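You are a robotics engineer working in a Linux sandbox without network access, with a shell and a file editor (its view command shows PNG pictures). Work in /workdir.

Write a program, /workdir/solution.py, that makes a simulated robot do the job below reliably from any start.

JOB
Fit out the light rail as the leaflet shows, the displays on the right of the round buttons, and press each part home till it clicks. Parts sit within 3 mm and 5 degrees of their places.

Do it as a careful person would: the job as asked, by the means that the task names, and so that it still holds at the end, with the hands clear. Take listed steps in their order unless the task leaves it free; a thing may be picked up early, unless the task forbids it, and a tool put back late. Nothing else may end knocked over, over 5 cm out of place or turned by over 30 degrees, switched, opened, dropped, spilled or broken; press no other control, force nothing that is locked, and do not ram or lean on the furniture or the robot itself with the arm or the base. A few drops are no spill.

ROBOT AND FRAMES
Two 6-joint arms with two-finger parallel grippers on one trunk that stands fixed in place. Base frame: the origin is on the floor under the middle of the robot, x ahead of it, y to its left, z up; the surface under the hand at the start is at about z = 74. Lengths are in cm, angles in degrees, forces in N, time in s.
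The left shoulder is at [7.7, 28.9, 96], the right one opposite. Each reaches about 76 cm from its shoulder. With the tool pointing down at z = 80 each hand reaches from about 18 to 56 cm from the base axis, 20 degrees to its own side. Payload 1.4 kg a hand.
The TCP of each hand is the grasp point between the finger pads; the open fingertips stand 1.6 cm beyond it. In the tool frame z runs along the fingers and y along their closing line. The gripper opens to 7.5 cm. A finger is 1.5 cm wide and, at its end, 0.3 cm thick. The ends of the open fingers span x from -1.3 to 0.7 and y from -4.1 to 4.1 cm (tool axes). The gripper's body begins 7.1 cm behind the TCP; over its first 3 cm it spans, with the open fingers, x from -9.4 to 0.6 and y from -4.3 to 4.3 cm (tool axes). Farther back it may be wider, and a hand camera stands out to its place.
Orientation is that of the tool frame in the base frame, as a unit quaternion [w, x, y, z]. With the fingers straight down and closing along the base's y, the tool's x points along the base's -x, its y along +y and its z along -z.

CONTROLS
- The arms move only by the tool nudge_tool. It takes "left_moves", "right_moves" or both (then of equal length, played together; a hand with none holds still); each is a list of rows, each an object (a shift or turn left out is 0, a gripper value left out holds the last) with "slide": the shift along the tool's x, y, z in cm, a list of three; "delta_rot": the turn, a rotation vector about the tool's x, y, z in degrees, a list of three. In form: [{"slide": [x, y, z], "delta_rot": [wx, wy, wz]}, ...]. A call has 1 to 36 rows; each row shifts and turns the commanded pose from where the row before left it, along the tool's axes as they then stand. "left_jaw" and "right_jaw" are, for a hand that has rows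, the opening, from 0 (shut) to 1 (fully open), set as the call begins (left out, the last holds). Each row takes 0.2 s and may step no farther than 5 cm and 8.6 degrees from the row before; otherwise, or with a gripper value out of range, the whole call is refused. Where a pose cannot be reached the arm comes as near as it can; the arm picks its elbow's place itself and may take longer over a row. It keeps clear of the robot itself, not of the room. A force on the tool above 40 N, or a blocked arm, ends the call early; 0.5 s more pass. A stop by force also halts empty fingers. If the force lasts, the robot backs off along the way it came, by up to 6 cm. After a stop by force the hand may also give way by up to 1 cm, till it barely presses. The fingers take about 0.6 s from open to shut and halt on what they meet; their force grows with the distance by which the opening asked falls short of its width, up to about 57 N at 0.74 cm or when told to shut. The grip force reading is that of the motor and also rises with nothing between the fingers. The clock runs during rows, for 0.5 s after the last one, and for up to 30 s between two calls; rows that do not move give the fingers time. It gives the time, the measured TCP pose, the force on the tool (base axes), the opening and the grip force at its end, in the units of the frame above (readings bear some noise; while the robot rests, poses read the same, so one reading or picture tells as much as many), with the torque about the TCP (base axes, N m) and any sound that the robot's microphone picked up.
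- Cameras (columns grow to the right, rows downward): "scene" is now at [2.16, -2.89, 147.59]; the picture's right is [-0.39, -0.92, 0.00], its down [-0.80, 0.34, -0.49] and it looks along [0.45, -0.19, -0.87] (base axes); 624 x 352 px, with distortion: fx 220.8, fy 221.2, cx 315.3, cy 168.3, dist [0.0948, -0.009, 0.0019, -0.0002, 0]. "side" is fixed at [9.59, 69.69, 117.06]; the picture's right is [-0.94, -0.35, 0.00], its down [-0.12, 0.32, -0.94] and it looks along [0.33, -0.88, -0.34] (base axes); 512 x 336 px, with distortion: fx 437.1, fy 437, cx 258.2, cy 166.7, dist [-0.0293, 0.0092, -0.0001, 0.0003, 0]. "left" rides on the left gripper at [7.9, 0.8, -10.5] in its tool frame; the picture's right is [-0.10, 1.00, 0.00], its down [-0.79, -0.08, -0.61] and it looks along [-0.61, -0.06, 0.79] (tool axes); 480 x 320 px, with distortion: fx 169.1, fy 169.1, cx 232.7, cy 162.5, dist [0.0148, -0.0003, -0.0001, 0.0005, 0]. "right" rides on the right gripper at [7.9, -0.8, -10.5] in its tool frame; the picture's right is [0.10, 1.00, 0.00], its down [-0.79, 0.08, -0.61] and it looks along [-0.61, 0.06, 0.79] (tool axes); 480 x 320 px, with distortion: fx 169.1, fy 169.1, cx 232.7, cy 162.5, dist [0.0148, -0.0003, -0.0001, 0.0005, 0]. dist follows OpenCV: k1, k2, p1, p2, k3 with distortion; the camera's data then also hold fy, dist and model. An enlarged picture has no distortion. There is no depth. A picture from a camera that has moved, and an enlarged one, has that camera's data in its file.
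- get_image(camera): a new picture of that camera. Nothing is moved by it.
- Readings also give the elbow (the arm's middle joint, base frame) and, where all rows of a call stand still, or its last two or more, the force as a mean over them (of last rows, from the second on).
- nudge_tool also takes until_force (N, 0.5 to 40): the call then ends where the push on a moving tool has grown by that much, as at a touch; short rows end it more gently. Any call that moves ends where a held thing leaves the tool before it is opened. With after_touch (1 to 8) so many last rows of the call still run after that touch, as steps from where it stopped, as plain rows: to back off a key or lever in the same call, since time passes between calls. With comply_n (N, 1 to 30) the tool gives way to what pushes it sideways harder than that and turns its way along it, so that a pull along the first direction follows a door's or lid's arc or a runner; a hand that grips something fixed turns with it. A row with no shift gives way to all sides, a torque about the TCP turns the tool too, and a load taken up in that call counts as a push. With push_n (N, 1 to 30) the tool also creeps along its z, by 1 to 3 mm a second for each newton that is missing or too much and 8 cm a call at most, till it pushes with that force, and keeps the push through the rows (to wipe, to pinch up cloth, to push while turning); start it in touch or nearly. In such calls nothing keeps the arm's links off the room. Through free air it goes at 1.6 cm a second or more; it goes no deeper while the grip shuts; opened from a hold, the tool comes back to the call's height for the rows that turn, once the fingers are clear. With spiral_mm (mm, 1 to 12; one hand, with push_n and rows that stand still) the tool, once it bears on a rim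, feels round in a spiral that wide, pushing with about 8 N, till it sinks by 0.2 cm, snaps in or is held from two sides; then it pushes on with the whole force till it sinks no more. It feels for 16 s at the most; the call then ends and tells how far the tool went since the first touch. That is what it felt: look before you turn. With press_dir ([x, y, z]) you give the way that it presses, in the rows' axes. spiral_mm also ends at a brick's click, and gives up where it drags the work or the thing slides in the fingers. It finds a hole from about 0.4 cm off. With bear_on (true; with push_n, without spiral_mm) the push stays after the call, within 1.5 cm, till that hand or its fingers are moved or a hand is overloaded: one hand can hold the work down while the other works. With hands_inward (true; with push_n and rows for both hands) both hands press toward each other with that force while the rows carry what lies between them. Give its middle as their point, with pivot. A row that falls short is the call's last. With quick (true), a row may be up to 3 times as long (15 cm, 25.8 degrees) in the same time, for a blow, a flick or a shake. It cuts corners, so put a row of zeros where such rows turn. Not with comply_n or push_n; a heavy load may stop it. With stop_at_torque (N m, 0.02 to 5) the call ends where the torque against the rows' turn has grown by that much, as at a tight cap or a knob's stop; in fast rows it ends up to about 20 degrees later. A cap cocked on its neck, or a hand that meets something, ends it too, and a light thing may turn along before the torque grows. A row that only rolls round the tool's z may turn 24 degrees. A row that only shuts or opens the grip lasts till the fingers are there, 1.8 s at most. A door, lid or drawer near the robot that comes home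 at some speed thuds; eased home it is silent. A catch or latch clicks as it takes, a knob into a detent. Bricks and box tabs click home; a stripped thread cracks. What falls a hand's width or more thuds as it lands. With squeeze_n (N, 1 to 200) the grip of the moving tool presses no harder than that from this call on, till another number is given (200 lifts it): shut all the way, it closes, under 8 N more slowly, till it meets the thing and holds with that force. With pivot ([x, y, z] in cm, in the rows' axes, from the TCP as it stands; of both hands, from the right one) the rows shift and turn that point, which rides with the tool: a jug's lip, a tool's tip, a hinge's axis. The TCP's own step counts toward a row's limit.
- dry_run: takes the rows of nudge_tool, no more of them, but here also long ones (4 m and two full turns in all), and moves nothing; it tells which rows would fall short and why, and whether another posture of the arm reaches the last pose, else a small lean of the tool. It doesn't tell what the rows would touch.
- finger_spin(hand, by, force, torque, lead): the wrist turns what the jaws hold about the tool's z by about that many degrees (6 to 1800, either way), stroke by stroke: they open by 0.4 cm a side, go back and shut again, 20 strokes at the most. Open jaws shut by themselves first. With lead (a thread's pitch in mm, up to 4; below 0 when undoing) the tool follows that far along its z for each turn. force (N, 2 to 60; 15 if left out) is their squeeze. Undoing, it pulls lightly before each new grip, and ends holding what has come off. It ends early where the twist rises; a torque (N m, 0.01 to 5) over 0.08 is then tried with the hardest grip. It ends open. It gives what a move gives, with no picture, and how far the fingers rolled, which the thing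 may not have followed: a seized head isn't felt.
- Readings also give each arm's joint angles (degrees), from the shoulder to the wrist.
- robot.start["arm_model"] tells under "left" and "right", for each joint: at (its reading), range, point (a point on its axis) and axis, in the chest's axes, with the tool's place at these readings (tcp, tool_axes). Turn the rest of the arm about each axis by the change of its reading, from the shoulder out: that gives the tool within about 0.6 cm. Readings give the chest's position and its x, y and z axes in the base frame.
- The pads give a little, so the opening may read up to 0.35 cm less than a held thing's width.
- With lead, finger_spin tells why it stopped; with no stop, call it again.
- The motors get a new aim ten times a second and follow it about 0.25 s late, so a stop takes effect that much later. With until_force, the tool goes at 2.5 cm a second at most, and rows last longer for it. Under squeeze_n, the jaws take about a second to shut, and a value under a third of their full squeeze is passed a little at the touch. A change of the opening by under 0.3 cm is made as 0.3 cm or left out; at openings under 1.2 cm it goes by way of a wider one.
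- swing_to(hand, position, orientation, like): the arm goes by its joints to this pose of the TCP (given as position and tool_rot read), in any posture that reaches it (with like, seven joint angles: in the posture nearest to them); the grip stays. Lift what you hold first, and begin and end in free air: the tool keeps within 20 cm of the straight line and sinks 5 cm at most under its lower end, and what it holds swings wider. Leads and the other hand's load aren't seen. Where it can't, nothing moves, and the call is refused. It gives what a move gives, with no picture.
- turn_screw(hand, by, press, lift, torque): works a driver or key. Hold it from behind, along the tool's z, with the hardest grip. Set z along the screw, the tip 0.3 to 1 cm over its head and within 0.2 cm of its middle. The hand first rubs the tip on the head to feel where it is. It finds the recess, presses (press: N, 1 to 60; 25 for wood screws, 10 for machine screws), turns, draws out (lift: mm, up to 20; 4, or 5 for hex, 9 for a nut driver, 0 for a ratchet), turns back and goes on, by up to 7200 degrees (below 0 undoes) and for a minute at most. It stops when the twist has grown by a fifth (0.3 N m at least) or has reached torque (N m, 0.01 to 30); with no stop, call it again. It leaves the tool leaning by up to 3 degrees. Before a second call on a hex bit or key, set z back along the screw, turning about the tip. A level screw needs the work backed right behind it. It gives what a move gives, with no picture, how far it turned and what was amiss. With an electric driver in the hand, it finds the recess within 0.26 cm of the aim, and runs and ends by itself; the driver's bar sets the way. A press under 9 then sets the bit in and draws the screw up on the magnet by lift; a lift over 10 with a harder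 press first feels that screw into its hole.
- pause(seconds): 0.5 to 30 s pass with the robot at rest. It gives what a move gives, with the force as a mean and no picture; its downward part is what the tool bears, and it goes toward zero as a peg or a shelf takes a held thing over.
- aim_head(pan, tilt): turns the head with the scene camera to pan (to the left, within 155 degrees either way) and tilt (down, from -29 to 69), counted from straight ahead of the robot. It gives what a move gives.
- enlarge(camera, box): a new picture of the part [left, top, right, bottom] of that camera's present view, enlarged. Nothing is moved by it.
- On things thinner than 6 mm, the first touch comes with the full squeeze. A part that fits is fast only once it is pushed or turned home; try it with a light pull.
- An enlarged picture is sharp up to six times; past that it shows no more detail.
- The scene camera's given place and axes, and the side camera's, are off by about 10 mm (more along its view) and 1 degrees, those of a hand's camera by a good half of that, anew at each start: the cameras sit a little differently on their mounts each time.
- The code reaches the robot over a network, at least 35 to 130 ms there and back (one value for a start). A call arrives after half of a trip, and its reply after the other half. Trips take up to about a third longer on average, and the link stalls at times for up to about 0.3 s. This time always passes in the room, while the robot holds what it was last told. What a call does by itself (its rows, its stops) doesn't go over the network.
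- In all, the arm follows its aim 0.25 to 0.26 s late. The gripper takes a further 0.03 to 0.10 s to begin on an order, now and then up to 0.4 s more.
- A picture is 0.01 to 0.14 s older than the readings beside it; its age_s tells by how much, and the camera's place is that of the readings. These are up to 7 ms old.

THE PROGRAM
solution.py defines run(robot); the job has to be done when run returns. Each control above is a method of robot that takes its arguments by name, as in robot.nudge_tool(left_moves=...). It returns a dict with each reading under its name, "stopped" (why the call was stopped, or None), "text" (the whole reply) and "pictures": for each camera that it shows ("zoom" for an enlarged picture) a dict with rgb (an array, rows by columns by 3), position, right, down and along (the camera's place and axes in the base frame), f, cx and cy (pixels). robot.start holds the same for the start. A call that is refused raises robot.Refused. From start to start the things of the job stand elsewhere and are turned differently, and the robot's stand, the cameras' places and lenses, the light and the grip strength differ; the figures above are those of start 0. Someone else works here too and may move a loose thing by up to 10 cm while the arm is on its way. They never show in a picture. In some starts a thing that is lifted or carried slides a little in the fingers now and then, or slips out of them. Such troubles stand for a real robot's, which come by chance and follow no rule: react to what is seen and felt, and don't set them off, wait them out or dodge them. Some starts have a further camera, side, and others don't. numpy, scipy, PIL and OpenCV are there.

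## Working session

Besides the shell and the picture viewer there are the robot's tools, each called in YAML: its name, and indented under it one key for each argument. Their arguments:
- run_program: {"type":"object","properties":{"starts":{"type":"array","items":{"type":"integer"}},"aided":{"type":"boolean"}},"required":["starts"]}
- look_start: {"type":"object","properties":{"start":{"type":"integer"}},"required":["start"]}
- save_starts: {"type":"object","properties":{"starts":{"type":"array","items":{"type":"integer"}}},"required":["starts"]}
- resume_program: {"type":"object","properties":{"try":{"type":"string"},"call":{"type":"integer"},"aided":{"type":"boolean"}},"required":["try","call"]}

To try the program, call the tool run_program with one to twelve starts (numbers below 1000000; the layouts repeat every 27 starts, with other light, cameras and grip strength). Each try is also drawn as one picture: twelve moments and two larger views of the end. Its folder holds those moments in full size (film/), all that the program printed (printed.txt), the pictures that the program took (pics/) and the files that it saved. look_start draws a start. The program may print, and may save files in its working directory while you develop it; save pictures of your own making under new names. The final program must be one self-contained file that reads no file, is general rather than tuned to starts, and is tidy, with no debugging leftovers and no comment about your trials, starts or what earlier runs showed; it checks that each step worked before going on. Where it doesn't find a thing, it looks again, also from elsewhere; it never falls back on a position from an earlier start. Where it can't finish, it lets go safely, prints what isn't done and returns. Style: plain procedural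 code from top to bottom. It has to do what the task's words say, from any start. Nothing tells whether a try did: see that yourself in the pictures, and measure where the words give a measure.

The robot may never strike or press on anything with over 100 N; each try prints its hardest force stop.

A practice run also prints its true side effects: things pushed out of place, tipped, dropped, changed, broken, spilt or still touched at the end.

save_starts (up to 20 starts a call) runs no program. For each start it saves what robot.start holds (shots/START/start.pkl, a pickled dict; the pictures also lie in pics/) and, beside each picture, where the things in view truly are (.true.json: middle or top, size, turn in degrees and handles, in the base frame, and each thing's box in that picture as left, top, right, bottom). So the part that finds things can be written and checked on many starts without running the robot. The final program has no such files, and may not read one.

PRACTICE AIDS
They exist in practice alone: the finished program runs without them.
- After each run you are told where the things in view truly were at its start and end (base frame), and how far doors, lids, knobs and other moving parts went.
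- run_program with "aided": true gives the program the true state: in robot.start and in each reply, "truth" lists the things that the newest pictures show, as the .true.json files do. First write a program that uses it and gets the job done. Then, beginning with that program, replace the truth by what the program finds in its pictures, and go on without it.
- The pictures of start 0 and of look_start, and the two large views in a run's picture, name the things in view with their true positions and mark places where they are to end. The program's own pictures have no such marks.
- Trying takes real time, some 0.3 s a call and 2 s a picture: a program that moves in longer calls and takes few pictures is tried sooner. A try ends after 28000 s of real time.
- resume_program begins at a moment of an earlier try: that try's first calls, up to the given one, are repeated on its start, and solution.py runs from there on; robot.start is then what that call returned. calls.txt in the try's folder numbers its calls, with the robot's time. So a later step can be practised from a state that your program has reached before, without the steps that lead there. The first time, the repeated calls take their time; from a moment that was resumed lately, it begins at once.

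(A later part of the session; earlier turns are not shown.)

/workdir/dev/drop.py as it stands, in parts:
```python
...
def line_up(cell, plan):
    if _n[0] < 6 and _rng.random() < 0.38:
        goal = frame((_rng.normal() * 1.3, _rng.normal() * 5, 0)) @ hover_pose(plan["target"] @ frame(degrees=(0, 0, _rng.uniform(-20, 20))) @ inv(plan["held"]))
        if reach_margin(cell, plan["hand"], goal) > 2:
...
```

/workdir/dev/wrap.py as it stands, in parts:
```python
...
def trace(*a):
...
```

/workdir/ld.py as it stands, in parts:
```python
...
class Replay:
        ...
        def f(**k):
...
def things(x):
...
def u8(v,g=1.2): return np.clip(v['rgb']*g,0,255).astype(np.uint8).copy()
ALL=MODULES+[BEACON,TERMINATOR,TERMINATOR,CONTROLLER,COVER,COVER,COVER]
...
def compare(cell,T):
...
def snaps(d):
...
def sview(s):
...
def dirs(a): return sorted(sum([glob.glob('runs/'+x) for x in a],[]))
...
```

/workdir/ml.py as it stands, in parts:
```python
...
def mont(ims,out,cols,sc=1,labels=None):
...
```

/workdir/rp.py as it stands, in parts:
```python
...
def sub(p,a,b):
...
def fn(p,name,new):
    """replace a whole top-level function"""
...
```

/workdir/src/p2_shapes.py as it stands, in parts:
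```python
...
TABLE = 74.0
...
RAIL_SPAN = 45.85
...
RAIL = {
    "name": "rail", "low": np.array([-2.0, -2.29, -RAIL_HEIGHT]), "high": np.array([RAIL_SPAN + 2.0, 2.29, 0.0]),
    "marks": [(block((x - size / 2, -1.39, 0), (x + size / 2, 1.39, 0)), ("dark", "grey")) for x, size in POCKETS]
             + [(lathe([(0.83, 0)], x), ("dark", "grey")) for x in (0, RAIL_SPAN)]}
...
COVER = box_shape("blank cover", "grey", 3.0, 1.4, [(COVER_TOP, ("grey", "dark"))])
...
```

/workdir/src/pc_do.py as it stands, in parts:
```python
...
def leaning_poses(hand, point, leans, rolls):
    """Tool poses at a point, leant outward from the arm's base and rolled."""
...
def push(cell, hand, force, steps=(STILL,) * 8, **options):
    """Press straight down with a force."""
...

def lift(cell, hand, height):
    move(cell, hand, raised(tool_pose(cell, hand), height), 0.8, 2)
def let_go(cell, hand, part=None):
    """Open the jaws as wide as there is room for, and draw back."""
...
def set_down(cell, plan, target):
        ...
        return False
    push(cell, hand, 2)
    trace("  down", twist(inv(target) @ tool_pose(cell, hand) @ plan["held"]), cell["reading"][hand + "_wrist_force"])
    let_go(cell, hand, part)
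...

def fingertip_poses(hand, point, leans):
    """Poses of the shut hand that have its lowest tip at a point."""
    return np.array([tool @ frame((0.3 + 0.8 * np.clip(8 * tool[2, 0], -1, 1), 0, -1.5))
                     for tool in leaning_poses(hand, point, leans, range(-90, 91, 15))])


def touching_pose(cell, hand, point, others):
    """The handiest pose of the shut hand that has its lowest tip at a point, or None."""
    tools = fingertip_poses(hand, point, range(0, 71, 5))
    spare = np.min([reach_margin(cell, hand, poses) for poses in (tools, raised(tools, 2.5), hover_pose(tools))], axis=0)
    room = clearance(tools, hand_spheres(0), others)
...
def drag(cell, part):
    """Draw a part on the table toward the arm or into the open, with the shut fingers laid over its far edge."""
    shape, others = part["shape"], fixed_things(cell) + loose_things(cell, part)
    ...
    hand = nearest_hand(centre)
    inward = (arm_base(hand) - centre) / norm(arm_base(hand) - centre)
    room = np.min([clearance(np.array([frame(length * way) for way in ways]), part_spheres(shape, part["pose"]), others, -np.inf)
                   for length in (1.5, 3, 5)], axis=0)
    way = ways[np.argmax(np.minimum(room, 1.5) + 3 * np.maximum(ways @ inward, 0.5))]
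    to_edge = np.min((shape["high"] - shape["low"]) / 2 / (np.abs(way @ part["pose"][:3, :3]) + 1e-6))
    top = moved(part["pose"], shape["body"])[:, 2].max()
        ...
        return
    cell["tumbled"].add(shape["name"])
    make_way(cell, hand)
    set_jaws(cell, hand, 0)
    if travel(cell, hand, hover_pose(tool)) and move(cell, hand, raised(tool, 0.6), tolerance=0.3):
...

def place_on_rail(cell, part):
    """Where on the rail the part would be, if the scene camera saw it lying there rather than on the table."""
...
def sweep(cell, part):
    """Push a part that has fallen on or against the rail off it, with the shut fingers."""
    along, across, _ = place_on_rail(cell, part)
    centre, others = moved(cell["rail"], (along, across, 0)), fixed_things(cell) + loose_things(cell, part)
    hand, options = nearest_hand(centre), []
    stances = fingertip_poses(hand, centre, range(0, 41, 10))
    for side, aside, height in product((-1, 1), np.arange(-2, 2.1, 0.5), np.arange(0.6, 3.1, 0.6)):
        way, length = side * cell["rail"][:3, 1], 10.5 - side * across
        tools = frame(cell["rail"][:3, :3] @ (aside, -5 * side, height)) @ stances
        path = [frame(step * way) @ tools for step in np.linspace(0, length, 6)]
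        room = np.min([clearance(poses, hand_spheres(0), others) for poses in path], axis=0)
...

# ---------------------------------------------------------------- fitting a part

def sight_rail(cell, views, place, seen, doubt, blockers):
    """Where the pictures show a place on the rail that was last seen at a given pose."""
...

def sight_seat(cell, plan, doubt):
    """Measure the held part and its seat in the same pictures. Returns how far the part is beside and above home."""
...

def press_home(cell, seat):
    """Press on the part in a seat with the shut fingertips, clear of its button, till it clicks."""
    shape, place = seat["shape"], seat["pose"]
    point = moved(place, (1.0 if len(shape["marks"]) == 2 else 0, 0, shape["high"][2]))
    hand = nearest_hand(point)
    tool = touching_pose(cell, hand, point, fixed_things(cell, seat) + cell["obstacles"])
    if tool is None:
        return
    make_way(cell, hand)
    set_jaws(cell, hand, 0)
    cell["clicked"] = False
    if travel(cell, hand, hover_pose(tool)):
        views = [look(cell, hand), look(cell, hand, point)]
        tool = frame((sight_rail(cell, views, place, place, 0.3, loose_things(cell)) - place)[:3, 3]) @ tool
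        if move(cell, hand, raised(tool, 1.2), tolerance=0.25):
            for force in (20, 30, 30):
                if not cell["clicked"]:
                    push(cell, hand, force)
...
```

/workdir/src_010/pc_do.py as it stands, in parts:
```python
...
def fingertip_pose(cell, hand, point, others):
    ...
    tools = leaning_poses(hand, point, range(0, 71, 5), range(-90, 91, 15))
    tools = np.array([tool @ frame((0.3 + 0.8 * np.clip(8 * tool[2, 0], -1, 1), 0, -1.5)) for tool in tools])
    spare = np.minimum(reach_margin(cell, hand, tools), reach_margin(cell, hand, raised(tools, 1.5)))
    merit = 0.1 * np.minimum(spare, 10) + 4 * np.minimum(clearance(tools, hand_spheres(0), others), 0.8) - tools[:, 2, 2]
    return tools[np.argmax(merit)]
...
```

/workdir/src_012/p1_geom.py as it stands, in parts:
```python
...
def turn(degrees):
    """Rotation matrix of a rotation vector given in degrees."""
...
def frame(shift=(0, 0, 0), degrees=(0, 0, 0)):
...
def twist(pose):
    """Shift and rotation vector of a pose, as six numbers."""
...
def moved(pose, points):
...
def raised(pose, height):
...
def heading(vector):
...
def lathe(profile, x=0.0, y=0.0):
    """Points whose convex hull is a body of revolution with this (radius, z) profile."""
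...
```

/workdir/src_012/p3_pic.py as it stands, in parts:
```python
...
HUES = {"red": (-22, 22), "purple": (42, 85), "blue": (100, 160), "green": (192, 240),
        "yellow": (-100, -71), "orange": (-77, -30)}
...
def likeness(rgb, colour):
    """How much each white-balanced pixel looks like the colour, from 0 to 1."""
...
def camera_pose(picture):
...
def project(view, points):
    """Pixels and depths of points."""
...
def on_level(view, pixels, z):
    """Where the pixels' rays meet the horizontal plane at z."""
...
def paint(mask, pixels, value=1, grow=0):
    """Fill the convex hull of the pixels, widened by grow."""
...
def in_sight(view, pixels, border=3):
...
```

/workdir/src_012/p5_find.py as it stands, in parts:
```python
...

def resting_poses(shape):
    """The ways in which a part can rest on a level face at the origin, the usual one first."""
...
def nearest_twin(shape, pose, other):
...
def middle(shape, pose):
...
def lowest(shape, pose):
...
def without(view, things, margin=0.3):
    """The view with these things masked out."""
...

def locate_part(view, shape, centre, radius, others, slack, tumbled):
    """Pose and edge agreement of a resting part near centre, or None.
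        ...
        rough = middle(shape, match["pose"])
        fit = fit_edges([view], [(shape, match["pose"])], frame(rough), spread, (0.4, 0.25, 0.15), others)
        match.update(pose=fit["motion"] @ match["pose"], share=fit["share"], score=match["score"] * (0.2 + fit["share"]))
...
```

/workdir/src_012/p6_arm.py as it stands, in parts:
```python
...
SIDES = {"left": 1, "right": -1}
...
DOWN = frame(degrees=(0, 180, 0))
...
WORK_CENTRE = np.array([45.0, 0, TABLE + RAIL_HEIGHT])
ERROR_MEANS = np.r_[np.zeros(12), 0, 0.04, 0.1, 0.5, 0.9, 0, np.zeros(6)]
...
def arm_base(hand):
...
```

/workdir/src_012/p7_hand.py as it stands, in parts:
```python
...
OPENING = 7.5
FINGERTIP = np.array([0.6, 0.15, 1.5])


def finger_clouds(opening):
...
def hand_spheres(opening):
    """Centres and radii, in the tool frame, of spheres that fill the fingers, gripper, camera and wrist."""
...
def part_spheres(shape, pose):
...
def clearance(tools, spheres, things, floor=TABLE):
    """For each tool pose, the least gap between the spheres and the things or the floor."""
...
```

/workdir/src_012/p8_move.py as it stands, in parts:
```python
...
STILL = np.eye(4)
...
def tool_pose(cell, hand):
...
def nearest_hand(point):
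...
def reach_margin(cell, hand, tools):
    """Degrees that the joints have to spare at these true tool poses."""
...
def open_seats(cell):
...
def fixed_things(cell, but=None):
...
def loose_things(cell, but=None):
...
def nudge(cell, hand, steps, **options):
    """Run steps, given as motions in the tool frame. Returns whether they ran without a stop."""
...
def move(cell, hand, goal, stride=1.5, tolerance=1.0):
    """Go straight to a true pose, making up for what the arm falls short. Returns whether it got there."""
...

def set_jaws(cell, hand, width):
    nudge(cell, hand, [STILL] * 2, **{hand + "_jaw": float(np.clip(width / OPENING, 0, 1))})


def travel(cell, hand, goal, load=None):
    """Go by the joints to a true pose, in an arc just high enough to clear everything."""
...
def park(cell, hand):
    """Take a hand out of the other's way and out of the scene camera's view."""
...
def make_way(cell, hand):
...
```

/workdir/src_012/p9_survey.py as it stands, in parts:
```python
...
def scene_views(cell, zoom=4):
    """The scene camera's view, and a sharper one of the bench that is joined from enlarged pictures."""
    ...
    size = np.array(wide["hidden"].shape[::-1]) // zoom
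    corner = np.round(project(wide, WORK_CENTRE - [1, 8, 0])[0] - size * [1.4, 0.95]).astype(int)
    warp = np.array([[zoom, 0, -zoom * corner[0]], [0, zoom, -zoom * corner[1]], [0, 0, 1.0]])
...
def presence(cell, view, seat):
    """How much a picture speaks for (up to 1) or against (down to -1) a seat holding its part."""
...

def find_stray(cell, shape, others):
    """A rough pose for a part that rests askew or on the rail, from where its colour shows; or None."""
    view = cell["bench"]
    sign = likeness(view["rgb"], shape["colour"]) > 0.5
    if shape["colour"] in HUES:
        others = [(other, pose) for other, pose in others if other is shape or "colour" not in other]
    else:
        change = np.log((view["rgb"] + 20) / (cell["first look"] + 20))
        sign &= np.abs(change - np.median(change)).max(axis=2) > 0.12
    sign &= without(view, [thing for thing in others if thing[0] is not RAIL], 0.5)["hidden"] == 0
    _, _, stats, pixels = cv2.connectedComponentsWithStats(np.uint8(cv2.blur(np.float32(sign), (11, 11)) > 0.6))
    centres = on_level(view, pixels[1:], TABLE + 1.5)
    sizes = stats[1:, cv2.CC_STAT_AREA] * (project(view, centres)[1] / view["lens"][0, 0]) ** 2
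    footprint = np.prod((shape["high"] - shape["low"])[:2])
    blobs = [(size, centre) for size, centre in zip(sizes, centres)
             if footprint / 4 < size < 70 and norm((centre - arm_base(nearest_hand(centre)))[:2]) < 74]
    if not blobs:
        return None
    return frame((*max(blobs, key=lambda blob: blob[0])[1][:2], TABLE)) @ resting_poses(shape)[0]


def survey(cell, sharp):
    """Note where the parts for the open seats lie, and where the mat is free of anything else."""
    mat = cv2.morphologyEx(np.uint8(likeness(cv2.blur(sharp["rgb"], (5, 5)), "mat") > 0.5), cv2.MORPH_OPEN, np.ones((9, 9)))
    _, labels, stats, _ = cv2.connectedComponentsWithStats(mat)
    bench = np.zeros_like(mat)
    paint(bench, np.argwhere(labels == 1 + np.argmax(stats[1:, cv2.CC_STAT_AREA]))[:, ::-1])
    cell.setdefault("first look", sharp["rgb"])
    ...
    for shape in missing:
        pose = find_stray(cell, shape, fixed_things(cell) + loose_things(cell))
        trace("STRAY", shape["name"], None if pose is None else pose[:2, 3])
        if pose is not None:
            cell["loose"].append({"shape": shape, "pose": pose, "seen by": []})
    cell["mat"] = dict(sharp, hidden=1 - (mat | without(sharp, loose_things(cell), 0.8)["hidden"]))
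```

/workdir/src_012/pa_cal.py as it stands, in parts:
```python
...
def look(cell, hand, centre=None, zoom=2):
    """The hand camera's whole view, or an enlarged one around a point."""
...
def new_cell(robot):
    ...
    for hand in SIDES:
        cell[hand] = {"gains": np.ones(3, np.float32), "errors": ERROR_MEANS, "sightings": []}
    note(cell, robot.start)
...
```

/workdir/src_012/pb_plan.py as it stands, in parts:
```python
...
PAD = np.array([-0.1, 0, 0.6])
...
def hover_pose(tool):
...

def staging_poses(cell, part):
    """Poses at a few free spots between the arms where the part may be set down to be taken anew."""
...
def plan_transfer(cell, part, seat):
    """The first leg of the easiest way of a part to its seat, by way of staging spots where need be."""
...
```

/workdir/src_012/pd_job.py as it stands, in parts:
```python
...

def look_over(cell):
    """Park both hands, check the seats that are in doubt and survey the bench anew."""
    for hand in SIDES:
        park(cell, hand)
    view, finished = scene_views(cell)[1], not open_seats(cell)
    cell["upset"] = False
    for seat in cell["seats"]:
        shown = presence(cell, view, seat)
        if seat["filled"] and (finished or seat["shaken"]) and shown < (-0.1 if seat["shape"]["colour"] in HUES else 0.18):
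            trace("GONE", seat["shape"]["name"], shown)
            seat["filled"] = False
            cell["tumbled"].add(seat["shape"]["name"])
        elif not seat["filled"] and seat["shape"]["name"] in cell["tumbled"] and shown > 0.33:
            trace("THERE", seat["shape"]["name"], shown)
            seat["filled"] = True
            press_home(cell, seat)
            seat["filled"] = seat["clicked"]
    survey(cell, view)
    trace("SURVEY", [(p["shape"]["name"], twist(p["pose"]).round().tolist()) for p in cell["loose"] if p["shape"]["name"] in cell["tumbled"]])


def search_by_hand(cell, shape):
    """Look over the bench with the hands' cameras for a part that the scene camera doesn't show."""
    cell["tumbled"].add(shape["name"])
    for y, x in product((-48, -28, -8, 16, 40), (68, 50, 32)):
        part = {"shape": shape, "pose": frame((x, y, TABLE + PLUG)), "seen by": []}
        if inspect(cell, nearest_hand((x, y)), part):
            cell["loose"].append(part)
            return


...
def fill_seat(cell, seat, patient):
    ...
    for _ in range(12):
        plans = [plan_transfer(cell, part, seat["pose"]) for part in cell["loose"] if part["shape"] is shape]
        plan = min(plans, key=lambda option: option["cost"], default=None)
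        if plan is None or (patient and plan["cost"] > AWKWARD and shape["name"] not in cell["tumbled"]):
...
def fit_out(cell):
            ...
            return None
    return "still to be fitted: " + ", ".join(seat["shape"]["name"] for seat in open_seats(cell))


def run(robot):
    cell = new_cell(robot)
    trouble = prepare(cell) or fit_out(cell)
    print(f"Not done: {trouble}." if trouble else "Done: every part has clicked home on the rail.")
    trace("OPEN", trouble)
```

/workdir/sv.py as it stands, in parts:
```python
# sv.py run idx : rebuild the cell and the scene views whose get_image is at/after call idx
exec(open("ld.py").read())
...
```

```bash
cd /workdir && export OMP_NUM_THREADS=1; cat > u9.py <<'E'
# first surveys of logged runs against the truth
__name__='x'; exec(open("sv.py").read()); trace=lambda *a:None
if sys.argv[1]!='-': exec(open('src/p5_find.py').read().replace('spread, (0.4, 0.25, 0.15), others','spread, '+sys.argv[1]+', others'))
sh=[]
for d in dirs(sys.argv[2:]):
    try: cell,wide,sharp=cell_at(d[5:],0)
    except Exception as e: print(d,'skip',repr(e)[:50]); continue
    survey(cell,sharp); T=things(next(e[2] for e in cell['robot'].L if e[0]=='get_image')); n,m,out=compare(cell,T)
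    s=[p['match']['share'] for p in cell['loose'] if 'match' in p]; sh+=s
    if n!=11 or out or min(s)<.55: print(d,n,out,round(min(s),2))
print(len(sh),np.mean(sh))
E
A="010_* 012_* 009_start5 009_start6 007_start12"; (python u9.py '(0.4,0.25,0.15)' $A > o1.txt & python u9.py '(0.7,0.4,0.25,0.15)' $A > o2.txt; wait); cat o1.txt o2.txt
cat > ua.py <<'E'
exec(open("ld.py").read()); old=locate_part
exec(open('src/p5_find.py').read().replace('spread, (0.4, 0.25, 0.15), others','spread, (0.7,0.4,0.25,0.15), others'))
o=[]
for d in dirs(sys.argv[1:]):
    S,L=snaps(d)
    for s in S:
        if s['by'] in('seek','inspect') and not s['wide'] and s['i']<600:
            v=sview(s); c=middle(s['shape'],s['part']); a,b=(f(v,s['shape'],c,3,s['others'],.4,False) for f in (old,locate_part))
            if a and b:
                e=twist(inv(a['pose'])@nearest_twin(s['shape'],b['pose'],a['pose'])); o.append([a['share'],b['share']])
                if norm(e[:3])>.25 or norm(e[3:])>4: print(s['d'],s['i'],s['name'],e.round(1),np.round(o[-1],2))
            elif a or b: print(s['d'],s['i'],s['name'],a and a['share'],b and b['share'])
print(len(o),np.mean(o,0))
E
(python ua.py 010_start8 010_start9 010_start11 010_start13 > o1.txt & python ua.py 010_start17 010_start21 012_start18 012_start1 > o2.txt; wait); cat o1.txt o2.txt
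```

```text
runs/010_start17 11 ['blank cover [ 0.7  0.2 -0. ] yaw 89 tilt 0 q 0.88 s 0.46'] 0.46
runs/010_start21 11 ['beacon [0.  0.1 0.1] yaw 95 tilt -0 q 0.85 s 0.86'] 0.7
runs/010_start3 11 ['end terminator [-0.1 -0.   0.1] yaw 90 tilt -0 q 0.69 s 0.82'] 0.7
runs/010_start7 11 ['end terminator [0.8 0.3 0.1] yaw 85 tilt 0 q 0.86 s 0.92'] 0.76
runs/012_start14 11 [] 0.42
runs/012_start18 11 ['blank cover [ 1.5 -0.3  0. ] yaw 89 tilt 0 q 0.71 s 0.41'] 0.41
runs/012_start19 11 [] 0.45
187 0.8516143365947486
runs/010_start17 11 ['blank cover [ 0.7  0.2 -0. ] yaw 89 tilt 0 q 0.88 s 0.45'] 0.45
runs/010_start21 11 ['beacon [0.  0.1 0.1] yaw 95 tilt -0 q 0.85 s 0.86'] 0.71
runs/010_start3 11 ['end terminator [-0.1 -0.   0.1] yaw 90 tilt -0 q 0.69 s 0.82'] 0.7
runs/010_start7 11 ['end terminator [0.8 0.2 0.1] yaw 85 tilt 0 q 0.86 s 0.92'] 0.76
runs/012_start14 11 [] 0.42
187 0.8542433135730333
010_start11 95 blank cover [-0.1 -0.1 -0.2  0.1  0.   0.4] [0.88 0.66]
010_start13 475 beacon [-1.4  0.5  0.8 -2.5  0.1 -0. ] [0.42 0.51]
010_start13 477 beacon [-1.3  0.4  0.7 -5.   0.1 -0. ] [0.42 0.43]
010_start13 482 beacon None 0.6428571428571429
010_start13 496 beacon 0.45098039215686275 None
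010_start13 498 beacon [-1.9  0.1  1.1  0.   0.   0. ] [0.45 0.56]
010_start13 503 beacon None 0.6071428571428571
010_start13 517 beacon [-1.9  0.1  1.1  2.   0.   0. ] [0.41 0.53]
010_start13 519 beacon [-1.9  0.1  1.1 -0.2  0.  -0. ] [0.45 0.55]
010_start13 524 beacon None 0.4642857142857143
010_start13 538 beacon None 0.4827586206896552
010_start13 540 beacon None 0.4067796610169492
010_start13 545 beacon None 0.5636363636363636
010_start13 559 beacon None 0.43103448275862066
010_start13 561 beacon [-1.7  0.1  1.  -0.4  0.  -0. ] [0.43 0.47]
010_start13 574 beacon None 0.4827586206896552
010_start13 576 beacon [  0.1  -1.5   0.8 -89.8   0.1  -0.1] [0.41 0.41]
010_start13 581 beacon None 0.5535714285714286
79 [0.868 0.869]
012_start1 239 blank cover 0.4005524861878453 None
64 [0.879 0.878]
```

```bash
cd /workdir && export OMP_NUM_THREADS=1; cat rp.py; python - <<'E'
from rp import *
sub('src/p5_find.py','spread, (0.4, 0.25, 0.15), others','spread, (0.7, 0.4, 0.25, 0.15), others')
fn('src/p5_find.py','resting_poses','''def stood(shape, tilt):
    """The pose of a part that is tilted about x and y and touches a level face under its middle."""
    pose = frame(degrees=(*tilt, 0))
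    return frame((*-middle(shape, pose)[:2], -lowest(shape, pose))) @ pose


def resting_poses(shape):
    """The ways in which a part can rest on a level face at the origin, the usual one first."""
    if shape["round"]:
        tilts = [(0, 90), (0, 0), (180, 0)]
    elif shape is COVER:
        tilts = [(0, 0), (180, 0), (90, 0), (0, 90), (46, 0), (0, 49)]
    else:
        tilts = [(0, 0), (180, 0), (90, 0), (-90, 0), (0, 90), (0, -90), (46, 0), (-46, 0)]
    return [stood(shape, tilt) for tilt in tilts]
''')
fn('src/pb_plan.py','staging_poses','''def free_spots(cell, part):
    """A few frames on the bare mat between the arms where the part may be set down."""
    spots = np.array([frame((x, y, TABLE)) for x in range(30, 62, 2) for y in range(-24, 25, 2)])
    room = clearance(raised(spots, 1), POINT, fixed_things(cell) + loose_things(cell, part), -np.inf)
    room *= np.mean([in_sight(cell["mat"], project(cell["mat"], spots[:, :3, 3] + point)[0], 0)
                     for point in lathe([(1.5, 0), (3, 0), (4.5, 0)])[::2]], axis=0) > 0.9
    distance = np.max([norm((spots[:, :3, 3] - arm_base(hand))[:, :2], axis=1) for hand in SIDES], axis=0)
    chosen = []
    for index in np.argsort(distance - 4 * np.minimum(room, 8)):
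        if room[index] > 5 and len(chosen) < 4 and all(norm(spots[index] - spot) > 9 for spot in chosen):
            chosen.append(spots[index])
    return chosen


def staging_poses(cell, part):
    """Poses in which the part may be set down to be taken anew."""
    rests = resting_poses(part["shape"])
    if rests[0][2, :3] @ part["pose"][2, :3] > 0.9:
        rests = rests[:1]
    elif part["pose"][2, 2] < -0.9:  # Upside down, it is let go just short of its side and tips onto it.
        rests += [stood(part["shape"], tilt) for tilt in ((100, 0), (0, 100))]
    return np.array([spot @ frame(degrees=(0, 0, yaw)) @ rest
                     for spot, yaw, rest in product(free_spots(cell, part), range(0, 360, 20), rests)]).reshape(-1, 4, 4)
''')
sub('src/p7_hand.py','FINGERTIP = np.array([0.6, 0.15, 1.5])\n','FINGERTIP = np.array([0.6, 0.15, 1.5])\nPOINT = np.zeros((1, 4))\n')
sub('src/p9_survey.py','project(wide, WORK_CENTRE - [1, 8, 0])[0]','project(dict(wide, pose=camera_pose(picture)), WORK_CENTRE - [1, 8, 0])[0]')
sub('src/p9_survey.py','''    corner = np.round(project(dict(wide, pose=camera_pose(picture)), WORK_CENTRE - [1, 8, 0])[0] - size * [1.4, 0.95]).astype(int)
''','''    aim = project(dict(wide, pose=camera_pose(picture)), WORK_CENTRE - [1, 8, 0])[0]
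    corner = np.round(aim - size * [1.4, 0.95]).astype(int)
''')
fn('src/p9_survey.py','find_stray','''def find_stray(cell, shape, others):
    """Points that fill the outline of a part that rests askew or on the rail, level with its middle; or None."""
    view = cell["bench"]
    sign, alike = likeness(view["rgb"], shape["colour"]) > 0.5, [thing for thing in others if thing[0] is not RAIL]
    if shape["colour"] in HUES:
        alike = [(other, pose) for other, pose in alike if other is shape or "colour" not in other]
    else:
        change = np.log((view["rgb"] + 20) / (cell["first look"] + 20))
        sign &= np.abs(change - np.median(change)).max(axis=2) > 0.12
    sign &= without(view, alike, 0.5)["hidden"] == 0
    count, labels = cv2.connectedComponents(np.uint8(cv2.blur(np.float32(sign), (9, 9)) > 0.5))
    blobs = []
    for label in range(1, count):
        filled = np.zeros_like(view["hidden"])
        paint(filled, np.argwhere(labels == label)[:, ::-1])
        pixels = np.argwhere(filled)[:, ::-1]
        centre = on_level(view, pixels.mean(axis=0), TABLE + 1.5)
        size = len(pixels) * (project(view, centre)[1] / view["lens"][0, 0]) ** 2
        in_reach = norm((centre - arm_base(nearest_hand(centre)))[:2]) < 74
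        if in_reach and np.prod((shape["high"] - shape["low"])[:2]) / 3 < size < 70:
            blobs.append(pixels)
    if not blobs:
        return None
    pixels, levels = max(blobs, key=len), np.arange(TABLE + 9, TABLE, -0.1)
    ray = np.array([frame(on_level(view, pixels.mean(axis=0), level)) for level in levels])
    return on_level(view, pixels, levels[np.argmax(clearance(raised(ray, -0.6), POINT, others) < 0.6)])
''')
sub('src/p9_survey.py','''        pose = find_stray(cell, shape, fixed_things(cell) + loose_things(cell))
        trace("STRAY", shape["name"], None if pose is None else pose[:2, 3])
        if pose is not None:
            cell["loose"].append({"shape": shape, "pose": pose, "seen by": []})
''','''        points, rest = find_stray(cell, shape, fixed_things(cell) + loose_things(cell)), resting_poses(shape)[0]
        trace("STRAY", shape["name"], None if points is None else points.mean(axis=0))
        if points is not None:
            pose = frame(points.mean(axis=0) - middle(shape, rest)) @ rest
            cell["loose"].append({"shape": shape, "pose": pose, "seen by": [], "perched": points[0, 2] > TABLE + 2})
''')
s=open('src/pc_do.py').read()
a=s.index('def place_on_rail'); b=s.index('# ---------------------------------------------------------------- fitting a part')
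s=s[:a]+'''def pluck(cell, part, lengthwise=False):
    """Grip a part that rests askew or on the rail by its outline alone, and lay it on the mat."""
    others = fixed_things(cell) + loose_things(cell, part)
    points, spots = find_stray(cell, part["shape"], others), free_spots(cell, part)
    if points is None or not spots:
        return
    centre = points.mean(axis=0)
    hand, base = nearest_hand(centre), arm_base(nearest_hand(centre))
    tools = np.array([frame(centre, (0, 0, yaw)) @ frame((0, 0, rise), (roll, pitch, 0)) @ DOWN @ frame(-PAD) for yaw, rise, roll, pitch
                      in product(range(0, 360, 10), np.arange(-0.4, 1.3, 0.2), (-8, 0, 8), range(-30, 31, 10))])
    widths = np.ptp(points[::10] @ turn((0, 0, 90 * lengthwise)) @ tools[:, :3, 1].T, axis=0)
    room = np.min([clearance(tools, hand_spheres(opening), others) for opening in (2, 4.5, OPENING)], axis=0)
    spare = np.minimum(reach_margin(cell, hand, tools), reach_margin(cell, hand, raised(tools, 5)))
    merit = 20 * np.minimum(room, 0.15) + np.minimum(spare, 4) - 2 * widths - 2 * tools[:, 2, 3] - 4 * tools[:, 2, 2]
    tool = come_over(cell, hand, tools[np.argmax(merit)], OPENING)
    trace("  pluck", centre, [x[np.argmax(merit)] for x in (widths, room, spare)], twist(tools[np.argmax(merit)] @ DOWN))
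    if tool is None:
        return
    if move(cell, hand, raised(tool, 2), tolerance=0.4) and move(cell, hand, tool, 0.7, 0.15):
        set_jaws(cell, hand, 0)
    lift(cell, hand, 5)
    trace("  plucked", cell[hand]["jaws"])
    if 0.8 < cell[hand]["jaws"] < OPENING - 0.2:
        goals = np.array([spot @ frame((0, 0, 7), (0, 0, heading(spot[:3, 3] - base) - heading(centre - base))) for spot in spots])
        goals = goals @ frame(-centre) @ tool
        travel(cell, hand, goals[np.argmax(reach_margin(cell, hand, goals))], (part["shape"], inv(tool) @ part["pose"]))
        push(cell, hand, 2, [STILL] * 22)
        let_go(cell, hand, part)


'''+s[b:]
s=s.replace('''def fingertip_poses(hand, point, leans):
    """Poses of the shut hand that have its lowest tip at a point."""
    return np.array([tool @ frame((0.3 + 0.8 * np.clip(8 * tool[2, 0], -1, 1), 0, -1.5))
                     for tool in leaning_poses(hand, point, leans, range(-90, 91, 15))])


''','').replace('''    tools = fingertip_poses(hand, point, range(0, 71, 5))
''','''    tools = np.array([tool @ frame((0.3 + 0.8 * np.clip(8 * tool[2, 0], -1, 1), 0, -1.5))
                      for tool in leaning_poses(hand, point, range(0, 71, 5), range(-90, 91, 15))])
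''')
s=s.replace('''    inward = (arm_base(hand) - centre) / norm(arm_base(hand) - centre)
    room = np.min([clearance(np.array([frame(length * way) for way in ways]), part_spheres(shape, part["pose"]), others, -np.inf)
                   for length in (1.5, 3, 5)], axis=0)
    way = ways[np.argmax(np.minimum(room, 1.5) + 3 * np.maximum(ways @ inward, 0.5))]
''','''    ends = centre + 5 * ways
    awkward = np.maximum(norm((ends - arm_base(hand))[:, :2], axis=1) - 45, 0) + np.maximum(30 - ends[:, 0], 0)
    room = np.array([clearance(np.array([frame(length * way) for way in ways]), part_spheres(shape, part["pose"]), others, -np.inf)
                     for length in (1.5, 3, 5)])
    way = ways[np.argmax(np.minimum(room.min(axis=0), 1.5) + 0.05 * room[-1] - 0.55 * awkward)]
''').replace('toward the arm or into the open','into better reach or into the open')
s=s.replace('''def sight_seat(''','''def come_over(cell, hand, tool, opening):
    """Hover over a tool pose. Returns it, shifted to suit where the hand's camera sees the rail; or None."""
    make_way(cell, hand)
    set_jaws(cell, hand, opening)
    if not travel(cell, hand, hover_pose(tool)):
        return None
    place = frame(moved(tool, (0, 0, 2)))
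    views = [look(cell, hand), look(cell, hand, place[:3, 3])]
    return frame((sight_rail(cell, views, place, place, 0.3, loose_things(cell)) - place)[:3, 3]) @ tool


def sight_seat(''',1)
open('src/pc_do.py','w').write(s)
fn('src/pc_do.py','press_home','''def press_home(cell, seat):
    """Press on the part in a seat with the shut fingertips, clear of its button, till it clicks."""
    point = moved(seat["pose"], (1.0 if len(seat["shape"]["marks"]) == 2 else 0, 0, seat["shape"]["high"][2]))
    hand = nearest_hand(point)
    tool = touching_pose(cell, hand, point, fixed_things(cell, seat) + cell["obstacles"])
    tool = None if tool is None else come_over(cell, hand, tool, 0)
    if tool is None:
        return
    cell["clicked"] = False
    if move(cell, hand, raised(tool, 1.2), tolerance=0.25):
        for force in (20, 30, 30):
            if not cell["clicked"]:
                push(cell, hand, force)
                trace("  pressed", force, (tool_pose(cell, hand) - tool)[:3, 3], cell["reading"][hand + "_wrist_force"])
    lift(cell, hand, 3.5)
    seat["clicked"] |= cell["clicked"]
''')
fn('src/pd_job.py','look_over','''def look_over(cell):
    """Park both hands, check the seats that are in doubt and survey the bench anew."""
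    for hand in SIDES:
        park(cell, hand)
    view, finished = scene_views(cell)[1], not open_seats(cell)
    cell["upset"] = False
    for seat in cell["seats"]:
        in_doubt = seat["filled"] and (finished or seat["shaken"])
        if in_doubt and presence(cell, view, seat) < (-0.1 if seat["shape"]["colour"] in HUES else 0.18):
            trace("GONE", seat["shape"]["name"], presence(cell, view, seat))
            seat["filled"] = False
            cell["tumbled"].add(seat["shape"]["name"])
    survey(cell, view)
    trace("SURVEY", [(p["shape"]["name"], twist(p["pose"]).round().tolist()) for p in cell["loose"] if p["shape"]["name"] in cell["tumbled"]])


def perched_parts(cell):
    return [part for part in cell["loose"] if part.get("perched")]


def take_stock(cell):
    """Look the bench over, and take off whatever has fallen on the rail."""
    look_over(cell)
    for attempt in range(3):
        if perched_parts(cell):
            part = perched_parts(cell)[-(attempt // 2)]
            cell["tumbled"].add(part["shape"]["name"])
            pluck(cell, part, attempt == 1)
            look_over(cell)
''')
sub('src/pd_job.py','''        along, across, _ = place_on_rail(cell, part)
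        if stuck % 4 == 2 and abs(across) < 5.5 and -4 < along < RAIL_SPAN + 4:
            sweep(cell, part)
            cell["upset"] = True
        elif stuck and stuck % 2 == 0:
            drag(cell, part)
            cell["upset"] = True
''','''        if stuck in (2, 4):
            (pluck if stuck == 2 else drag)(cell, part)
            cell["upset"] = True
''')
sub('src/pd_job.py','''        plans = [plan_transfer(cell, part, seat["pose"]) for part in cell["loose"] if part["shape"] is shape]
''','''        if any(norm((part["pose"] - seat["pose"])[:2, 3]) < 7 for part in perched_parts(cell)):
            return
        plans = [plan_transfer(cell, part, seat["pose"]) for part in cell["loose"] if part["shape"] is shape and not part.get("perched")]
''')
sub('src/pd_job.py','''            cell["tumbled"].add(shape["name"])
            look_over(cell)
        if seat''','''            cell["tumbled"].add(shape["name"])
            take_stock(cell)
        if seat''')
sub('src/pd_job.py','''        look_over(cell)
        if not open_seats(cell):
            return None''','''        take_stock(cell)
        if not open_seats(cell):
            return None''')
E
cat > fk.py <<'E'
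__name__='x'; exec(open("sv.py").read())
class Fake:
    def __init__(s,r): s.start=r.start; s.x=dict(r.start)
def come_over(cell,hand,tool,o): global TOOL; TOOL=tool
ims=[]
for d,i in [('012_start14',114),('012_start14',190),('012_start14',478),('012_start14',822),('012_start1',478),('012_start15',328),('012_start15',138),('012_start4',72)]:
    cell,wide,sharp=cell_at(d,i); cell['tumbled']={s['name'] for s in ALL}
    c0,_,s0=cell_at(d,0); cell['first look']=cv2.warpAffine(s0['rgb'],(sharp['lens']@inv(s0['lens']))[:2],s0['rgb'].shape[1::-1])
    survey(cell,sharp)
    for h in SIDES: cell[h]['errors']=ERROR_MEANS*0
    for p in perched_parts(cell):
        t=time.time(); pluck(cell,p); c=middle(p['shape'],p['pose']); T=min(cell['T'],key=lambda t:norm(c-t['centre'])); print(d,i,round(time.time()-t,1),T['name'],T['centre'],T['tilt'],T['foot_top_z'])
        pts=find_stray(cell,p['shape'],fixed_things(cell)+loose_things(cell,p)); im=u8(sharp,1)
        cv2.polylines(im,[cv2.convexHull(project(sharp,pts)[0].round().astype(np.int32))],True,(255,0,0))
        for s in(-1,1): cv2.polylines(im,[project(sharp,moved(TOOL,[(-1.3,s*2.5,.6),(.7,s*2.5,.6)]))[0].round().astype(np.int32)],True,(0,0,255),2)
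        u=project(sharp,c)[0].astype(int); ims.append(im[u[1]-60:u[1]+60,u[0]-60:u[0]+60])
mont(ims,'v/a.png',5,3)
E
python fk.py | grep -v leaflet | cut -c1-200
```

```text
import re
def sub(p,a,b):
    p='/workdir/'+p; s=open(p).read(); assert s.count(a)==1,(p,a,s.count(a)); open(p,'w').write(s.replace(a,b))
def fn(p,name,new):
    """replace a whole top-level function"""
    p='/workdir/'+p; s=open(p).read(); i=s.index('def '+name+'('); m=re.search(r'\n\n\n',s[i:]); j=i+m.end() if m else len(s)
    open(p,'w').write(s[:i]+(new.strip('\n')+'\n\n\n' if new.strip() else '')+s[j:])
STRAY blank cover [ 49.318 -19.962  77.5  ]
  pluck [ 49.318 -19.962  77.5  ] [np.float64(4.156422579455857), np.float64(0.3), np.float64(26.594068558466915)] [ 49.352 -20.056  78.3     0.     -0.    110.   ]
012_start14 114 1.1 blank cover [47.1, -20.7, 77.4] 27 [75.3, 79.5]
STRAY blank cover [ 49.588 -19.748  77.5  ]
  pluck [ 49.588 -19.748  77.5  ] [np.float64(3.4165114847842073), np.float64(0.3), np.float64(23.172876077329022)] [ 49.511 -19.684  78.3    -0.     -0.    -40.   ]
012_start14 190 1.1 blank cover [47.5, -20.2, 77.5] 90 [75.5, 79.6]
STRAY end terminator [49.611  6.874 77.5  ]
STRAY blank cover [ 49.599 -19.747  77.5  ]
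  pluck [49.611  6.874 77.5  ] [np.float64(2.3046588595600195), np.float64(0.20796489099011523), np.float64(20.592848453505667)] [ 49.408   6.874  78.274   0.    -10.      0.   ]
012_start14 478 1.0 end terminator [47.7, 6.3, 76.6] 90 [75.1, 78.0]
  pluck [ 49.599 -19.747  77.5  ] [np.float64(3.3198718946865355), np.float64(0.3), np.float64(6.352751180783343)] [ 49.663 -19.824  78.3     0.     -0.    130.   ]
012_start14 478 1.0 blank cover [47.5, -20.2, 77.5] 90 [75.5, 79.6]
STRAY beacon None
STRAY blank cover [ 49.886 -11.332  77.5  ]
STRAY blank cover [ 49.581 -19.719  77.5  ]
  pluck [ 49.886 -11.332  77.5  ] [np.float64(4.652620193795833), np.float64(0.14303381737588267), np.float64(37.21528743151606)] [ 49.627 -11.481  78.23    5.235 -19.539  29.692]
012_start14 822 1.0 blank cover [48.0, -11.8, 77.2] 15 [75.6, 78.8]
  pluck [ 49.581 -19.719  77.5  ] [np.float64(3.520487567329168), np.float64(0.3), np.float64(23.17828076682403)] [ 49.504 -19.655  78.3    -0.     -0.    -40.   ]
012_start14 822 1.0 blank cover [47.5, -20.2, 77.5] 90 [75.5, 79.6]
STRAY yellow module [ 49.074 -10.067  77.5  ]
  pluck [ 49.074 -10.067  77.5  ] [np.float64(4.838597350472732), np.float64(0.3), np.float64(21.863263416060647)] [ 49.109 -10.161  78.3     0.     -0.    110.   ]
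012_start1 478 1.0 light module [47.5, -9.6, 78.7] 90 [75.5, 81.9]
STRAY blank cover [ 28.919 -19.376  75.1  ]
STRAY blank cover [41.045 -6.527 77.5  ]
  pluck [41.045 -6.527 77.5  ] [np.float64(4.358740005202484), np.float64(0.3), np.float64(26.74596923448584)] [40.945 -6.527 78.3    0.    -0.     0.   ]
012_start15 328 1.1 blank cover [42.9, -6.8, 77.1] 13 [75.6, 78.6]
STRAY blank cover [40.697 -9.416 77.5  ]
STRAY blank cover [ 38.488 -22.368  75.6  ]
  pluck [40.697 -9.416 77.5  ] [np.float64(4.144979738679573), np.float64(0.3), np.float64(30.6026362472482)] [ 40.599  -9.398  78.3    -0.     -0.    -10.   ]
012_start15 138 1.1 blank cover [41.7, -9.6, 77.5] 0 [76.4, 78.6]
STRAY blank cover [ 40.196 -11.006  77.5  ]
  pluck [ 40.196 -11.006  77.5  ] [np.float64(4.057258872627278), np.float64(0.3), np.float64(31.40869517191419)] [ 40.098 -11.023  78.3     0.     -0.     10.   ]
012_start4 72 1.1 blank cover [41.2, -10.1, 77.5] 0 [76.4, 78.6]
```

View /workdir/v/a.png

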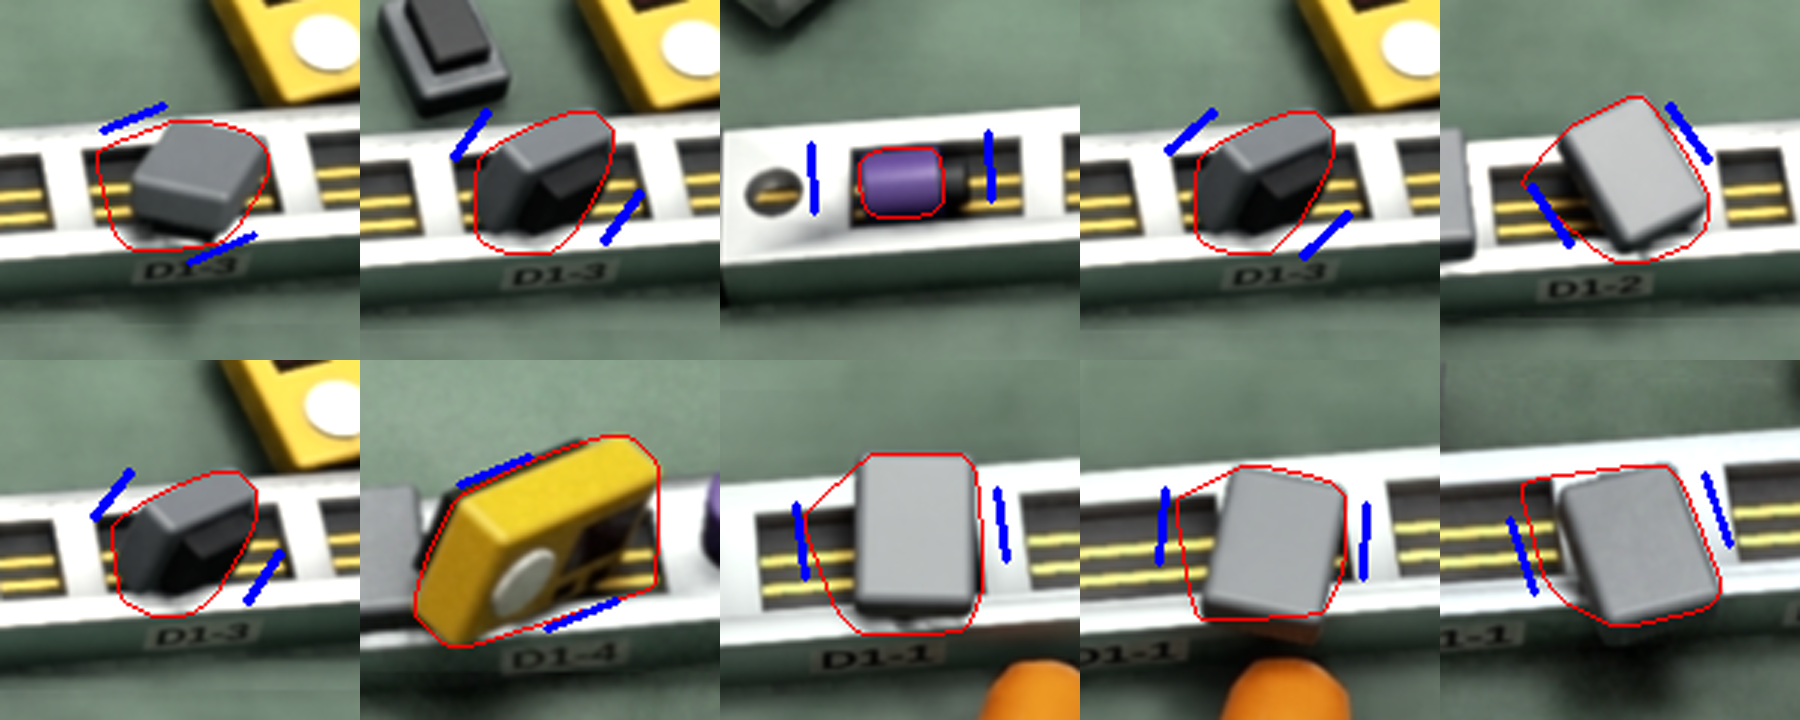

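```bash
cd /workdir && python - <<'E'
from rp import *
fn('src/p8_move.py','set_jaws','''def set_jaws(cell, hand, width):
    nudge(cell, hand, [STILL] * 2, **{hand + "_jaw": float(np.clip(width / OPENING, 0, 1))})
    cell[hand]["loaded"] = width == 0 and cell[hand]["jaws"] > 0.8
''')
sub('src/pa_cal.py','"errors": ERROR_MEANS, "sightings": []}','"errors": ERROR_MEANS, "sightings": [], "loaded": False}')
sub('src/pc_do.py','''def lift(cell, hand, height):''','''def lower(cell, hand):
    """Sink gently till the hand, or what it holds, bears on something."""
    for _ in range(8):
        height = cell[hand]["read"][2, 3]
        push(cell, hand, 2)
        trace("  lower", height - cell[hand]["read"][2, 3], cell["reading"][hand + "_wrist_force"])
        if height - cell[hand]["read"][2, 3] < 1.7:
            return


def lift(cell, hand, height):''')
sub('src/pc_do.py','''    push(cell, hand, 2)
    trace("  down"''','''    lower(cell, hand)
    trace("  down"''')
sub('src/pc_do.py','''        push(cell, hand, 2)
        push(cell, hand, 2, straight''','''        lower(cell, hand)
        push(cell, hand, 2, straight''')
sub('src/pc_do.py','push(cell, hand, 2, [STILL] * 22)','lower(cell, hand)')
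sub('src/pc_do.py','if 0.8 < cell[hand]["jaws"] < OPENING - 0.2:','if cell[hand]["loaded"]:')
sub('src/pc_do.py','spot @ frame((0, 0, 7), (0, 0, heading','spot @ frame((0, 0, 6), (0, 0, heading')
fn('src/pd_job.py','run','''def run(robot):
    cell = new_cell(robot)
    try:
        trouble = prepare(cell) or fit_out(cell)
    except robot.Refused as refusal:
        trouble = f"the robot refused a call ({refusal})"
    for hand in SIDES:
        if cell[hand]["loaded"]:
            lower(cell, hand)
            let_go(cell, hand)
    trace("OPEN", trouble)
    if trouble:
        missing = ", ".join(seat["shape"]["name"] for seat in open_seats(cell)) if cell["seats"] else "all parts"
        print(f"Not done: {trouble}. Still to be fitted: {missing}.")
    else:
        print("Done: every part has clicked home on the rail.")
''')
sub('src/pd_job.py','''    return "still to be fitted: " + ", ".join(seat["shape"]["name"] for seat in open_seats(cell))''','''    return "not every part could be found, reached and pressed home"''')
E
sed -i 's/_n\[0\] < 6 and _rng.random() < 0.38/_n[0] < 5 and _rng.random() < 0.35/; s/_rng.normal() \* 1.3/_rng.normal() * 0.8/' dev/drop.py
cat >> dev/drop.py <<'E'


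ROUNDS = 3
E
./mk.sh dev/drop.py
```

```text
(no output)
```

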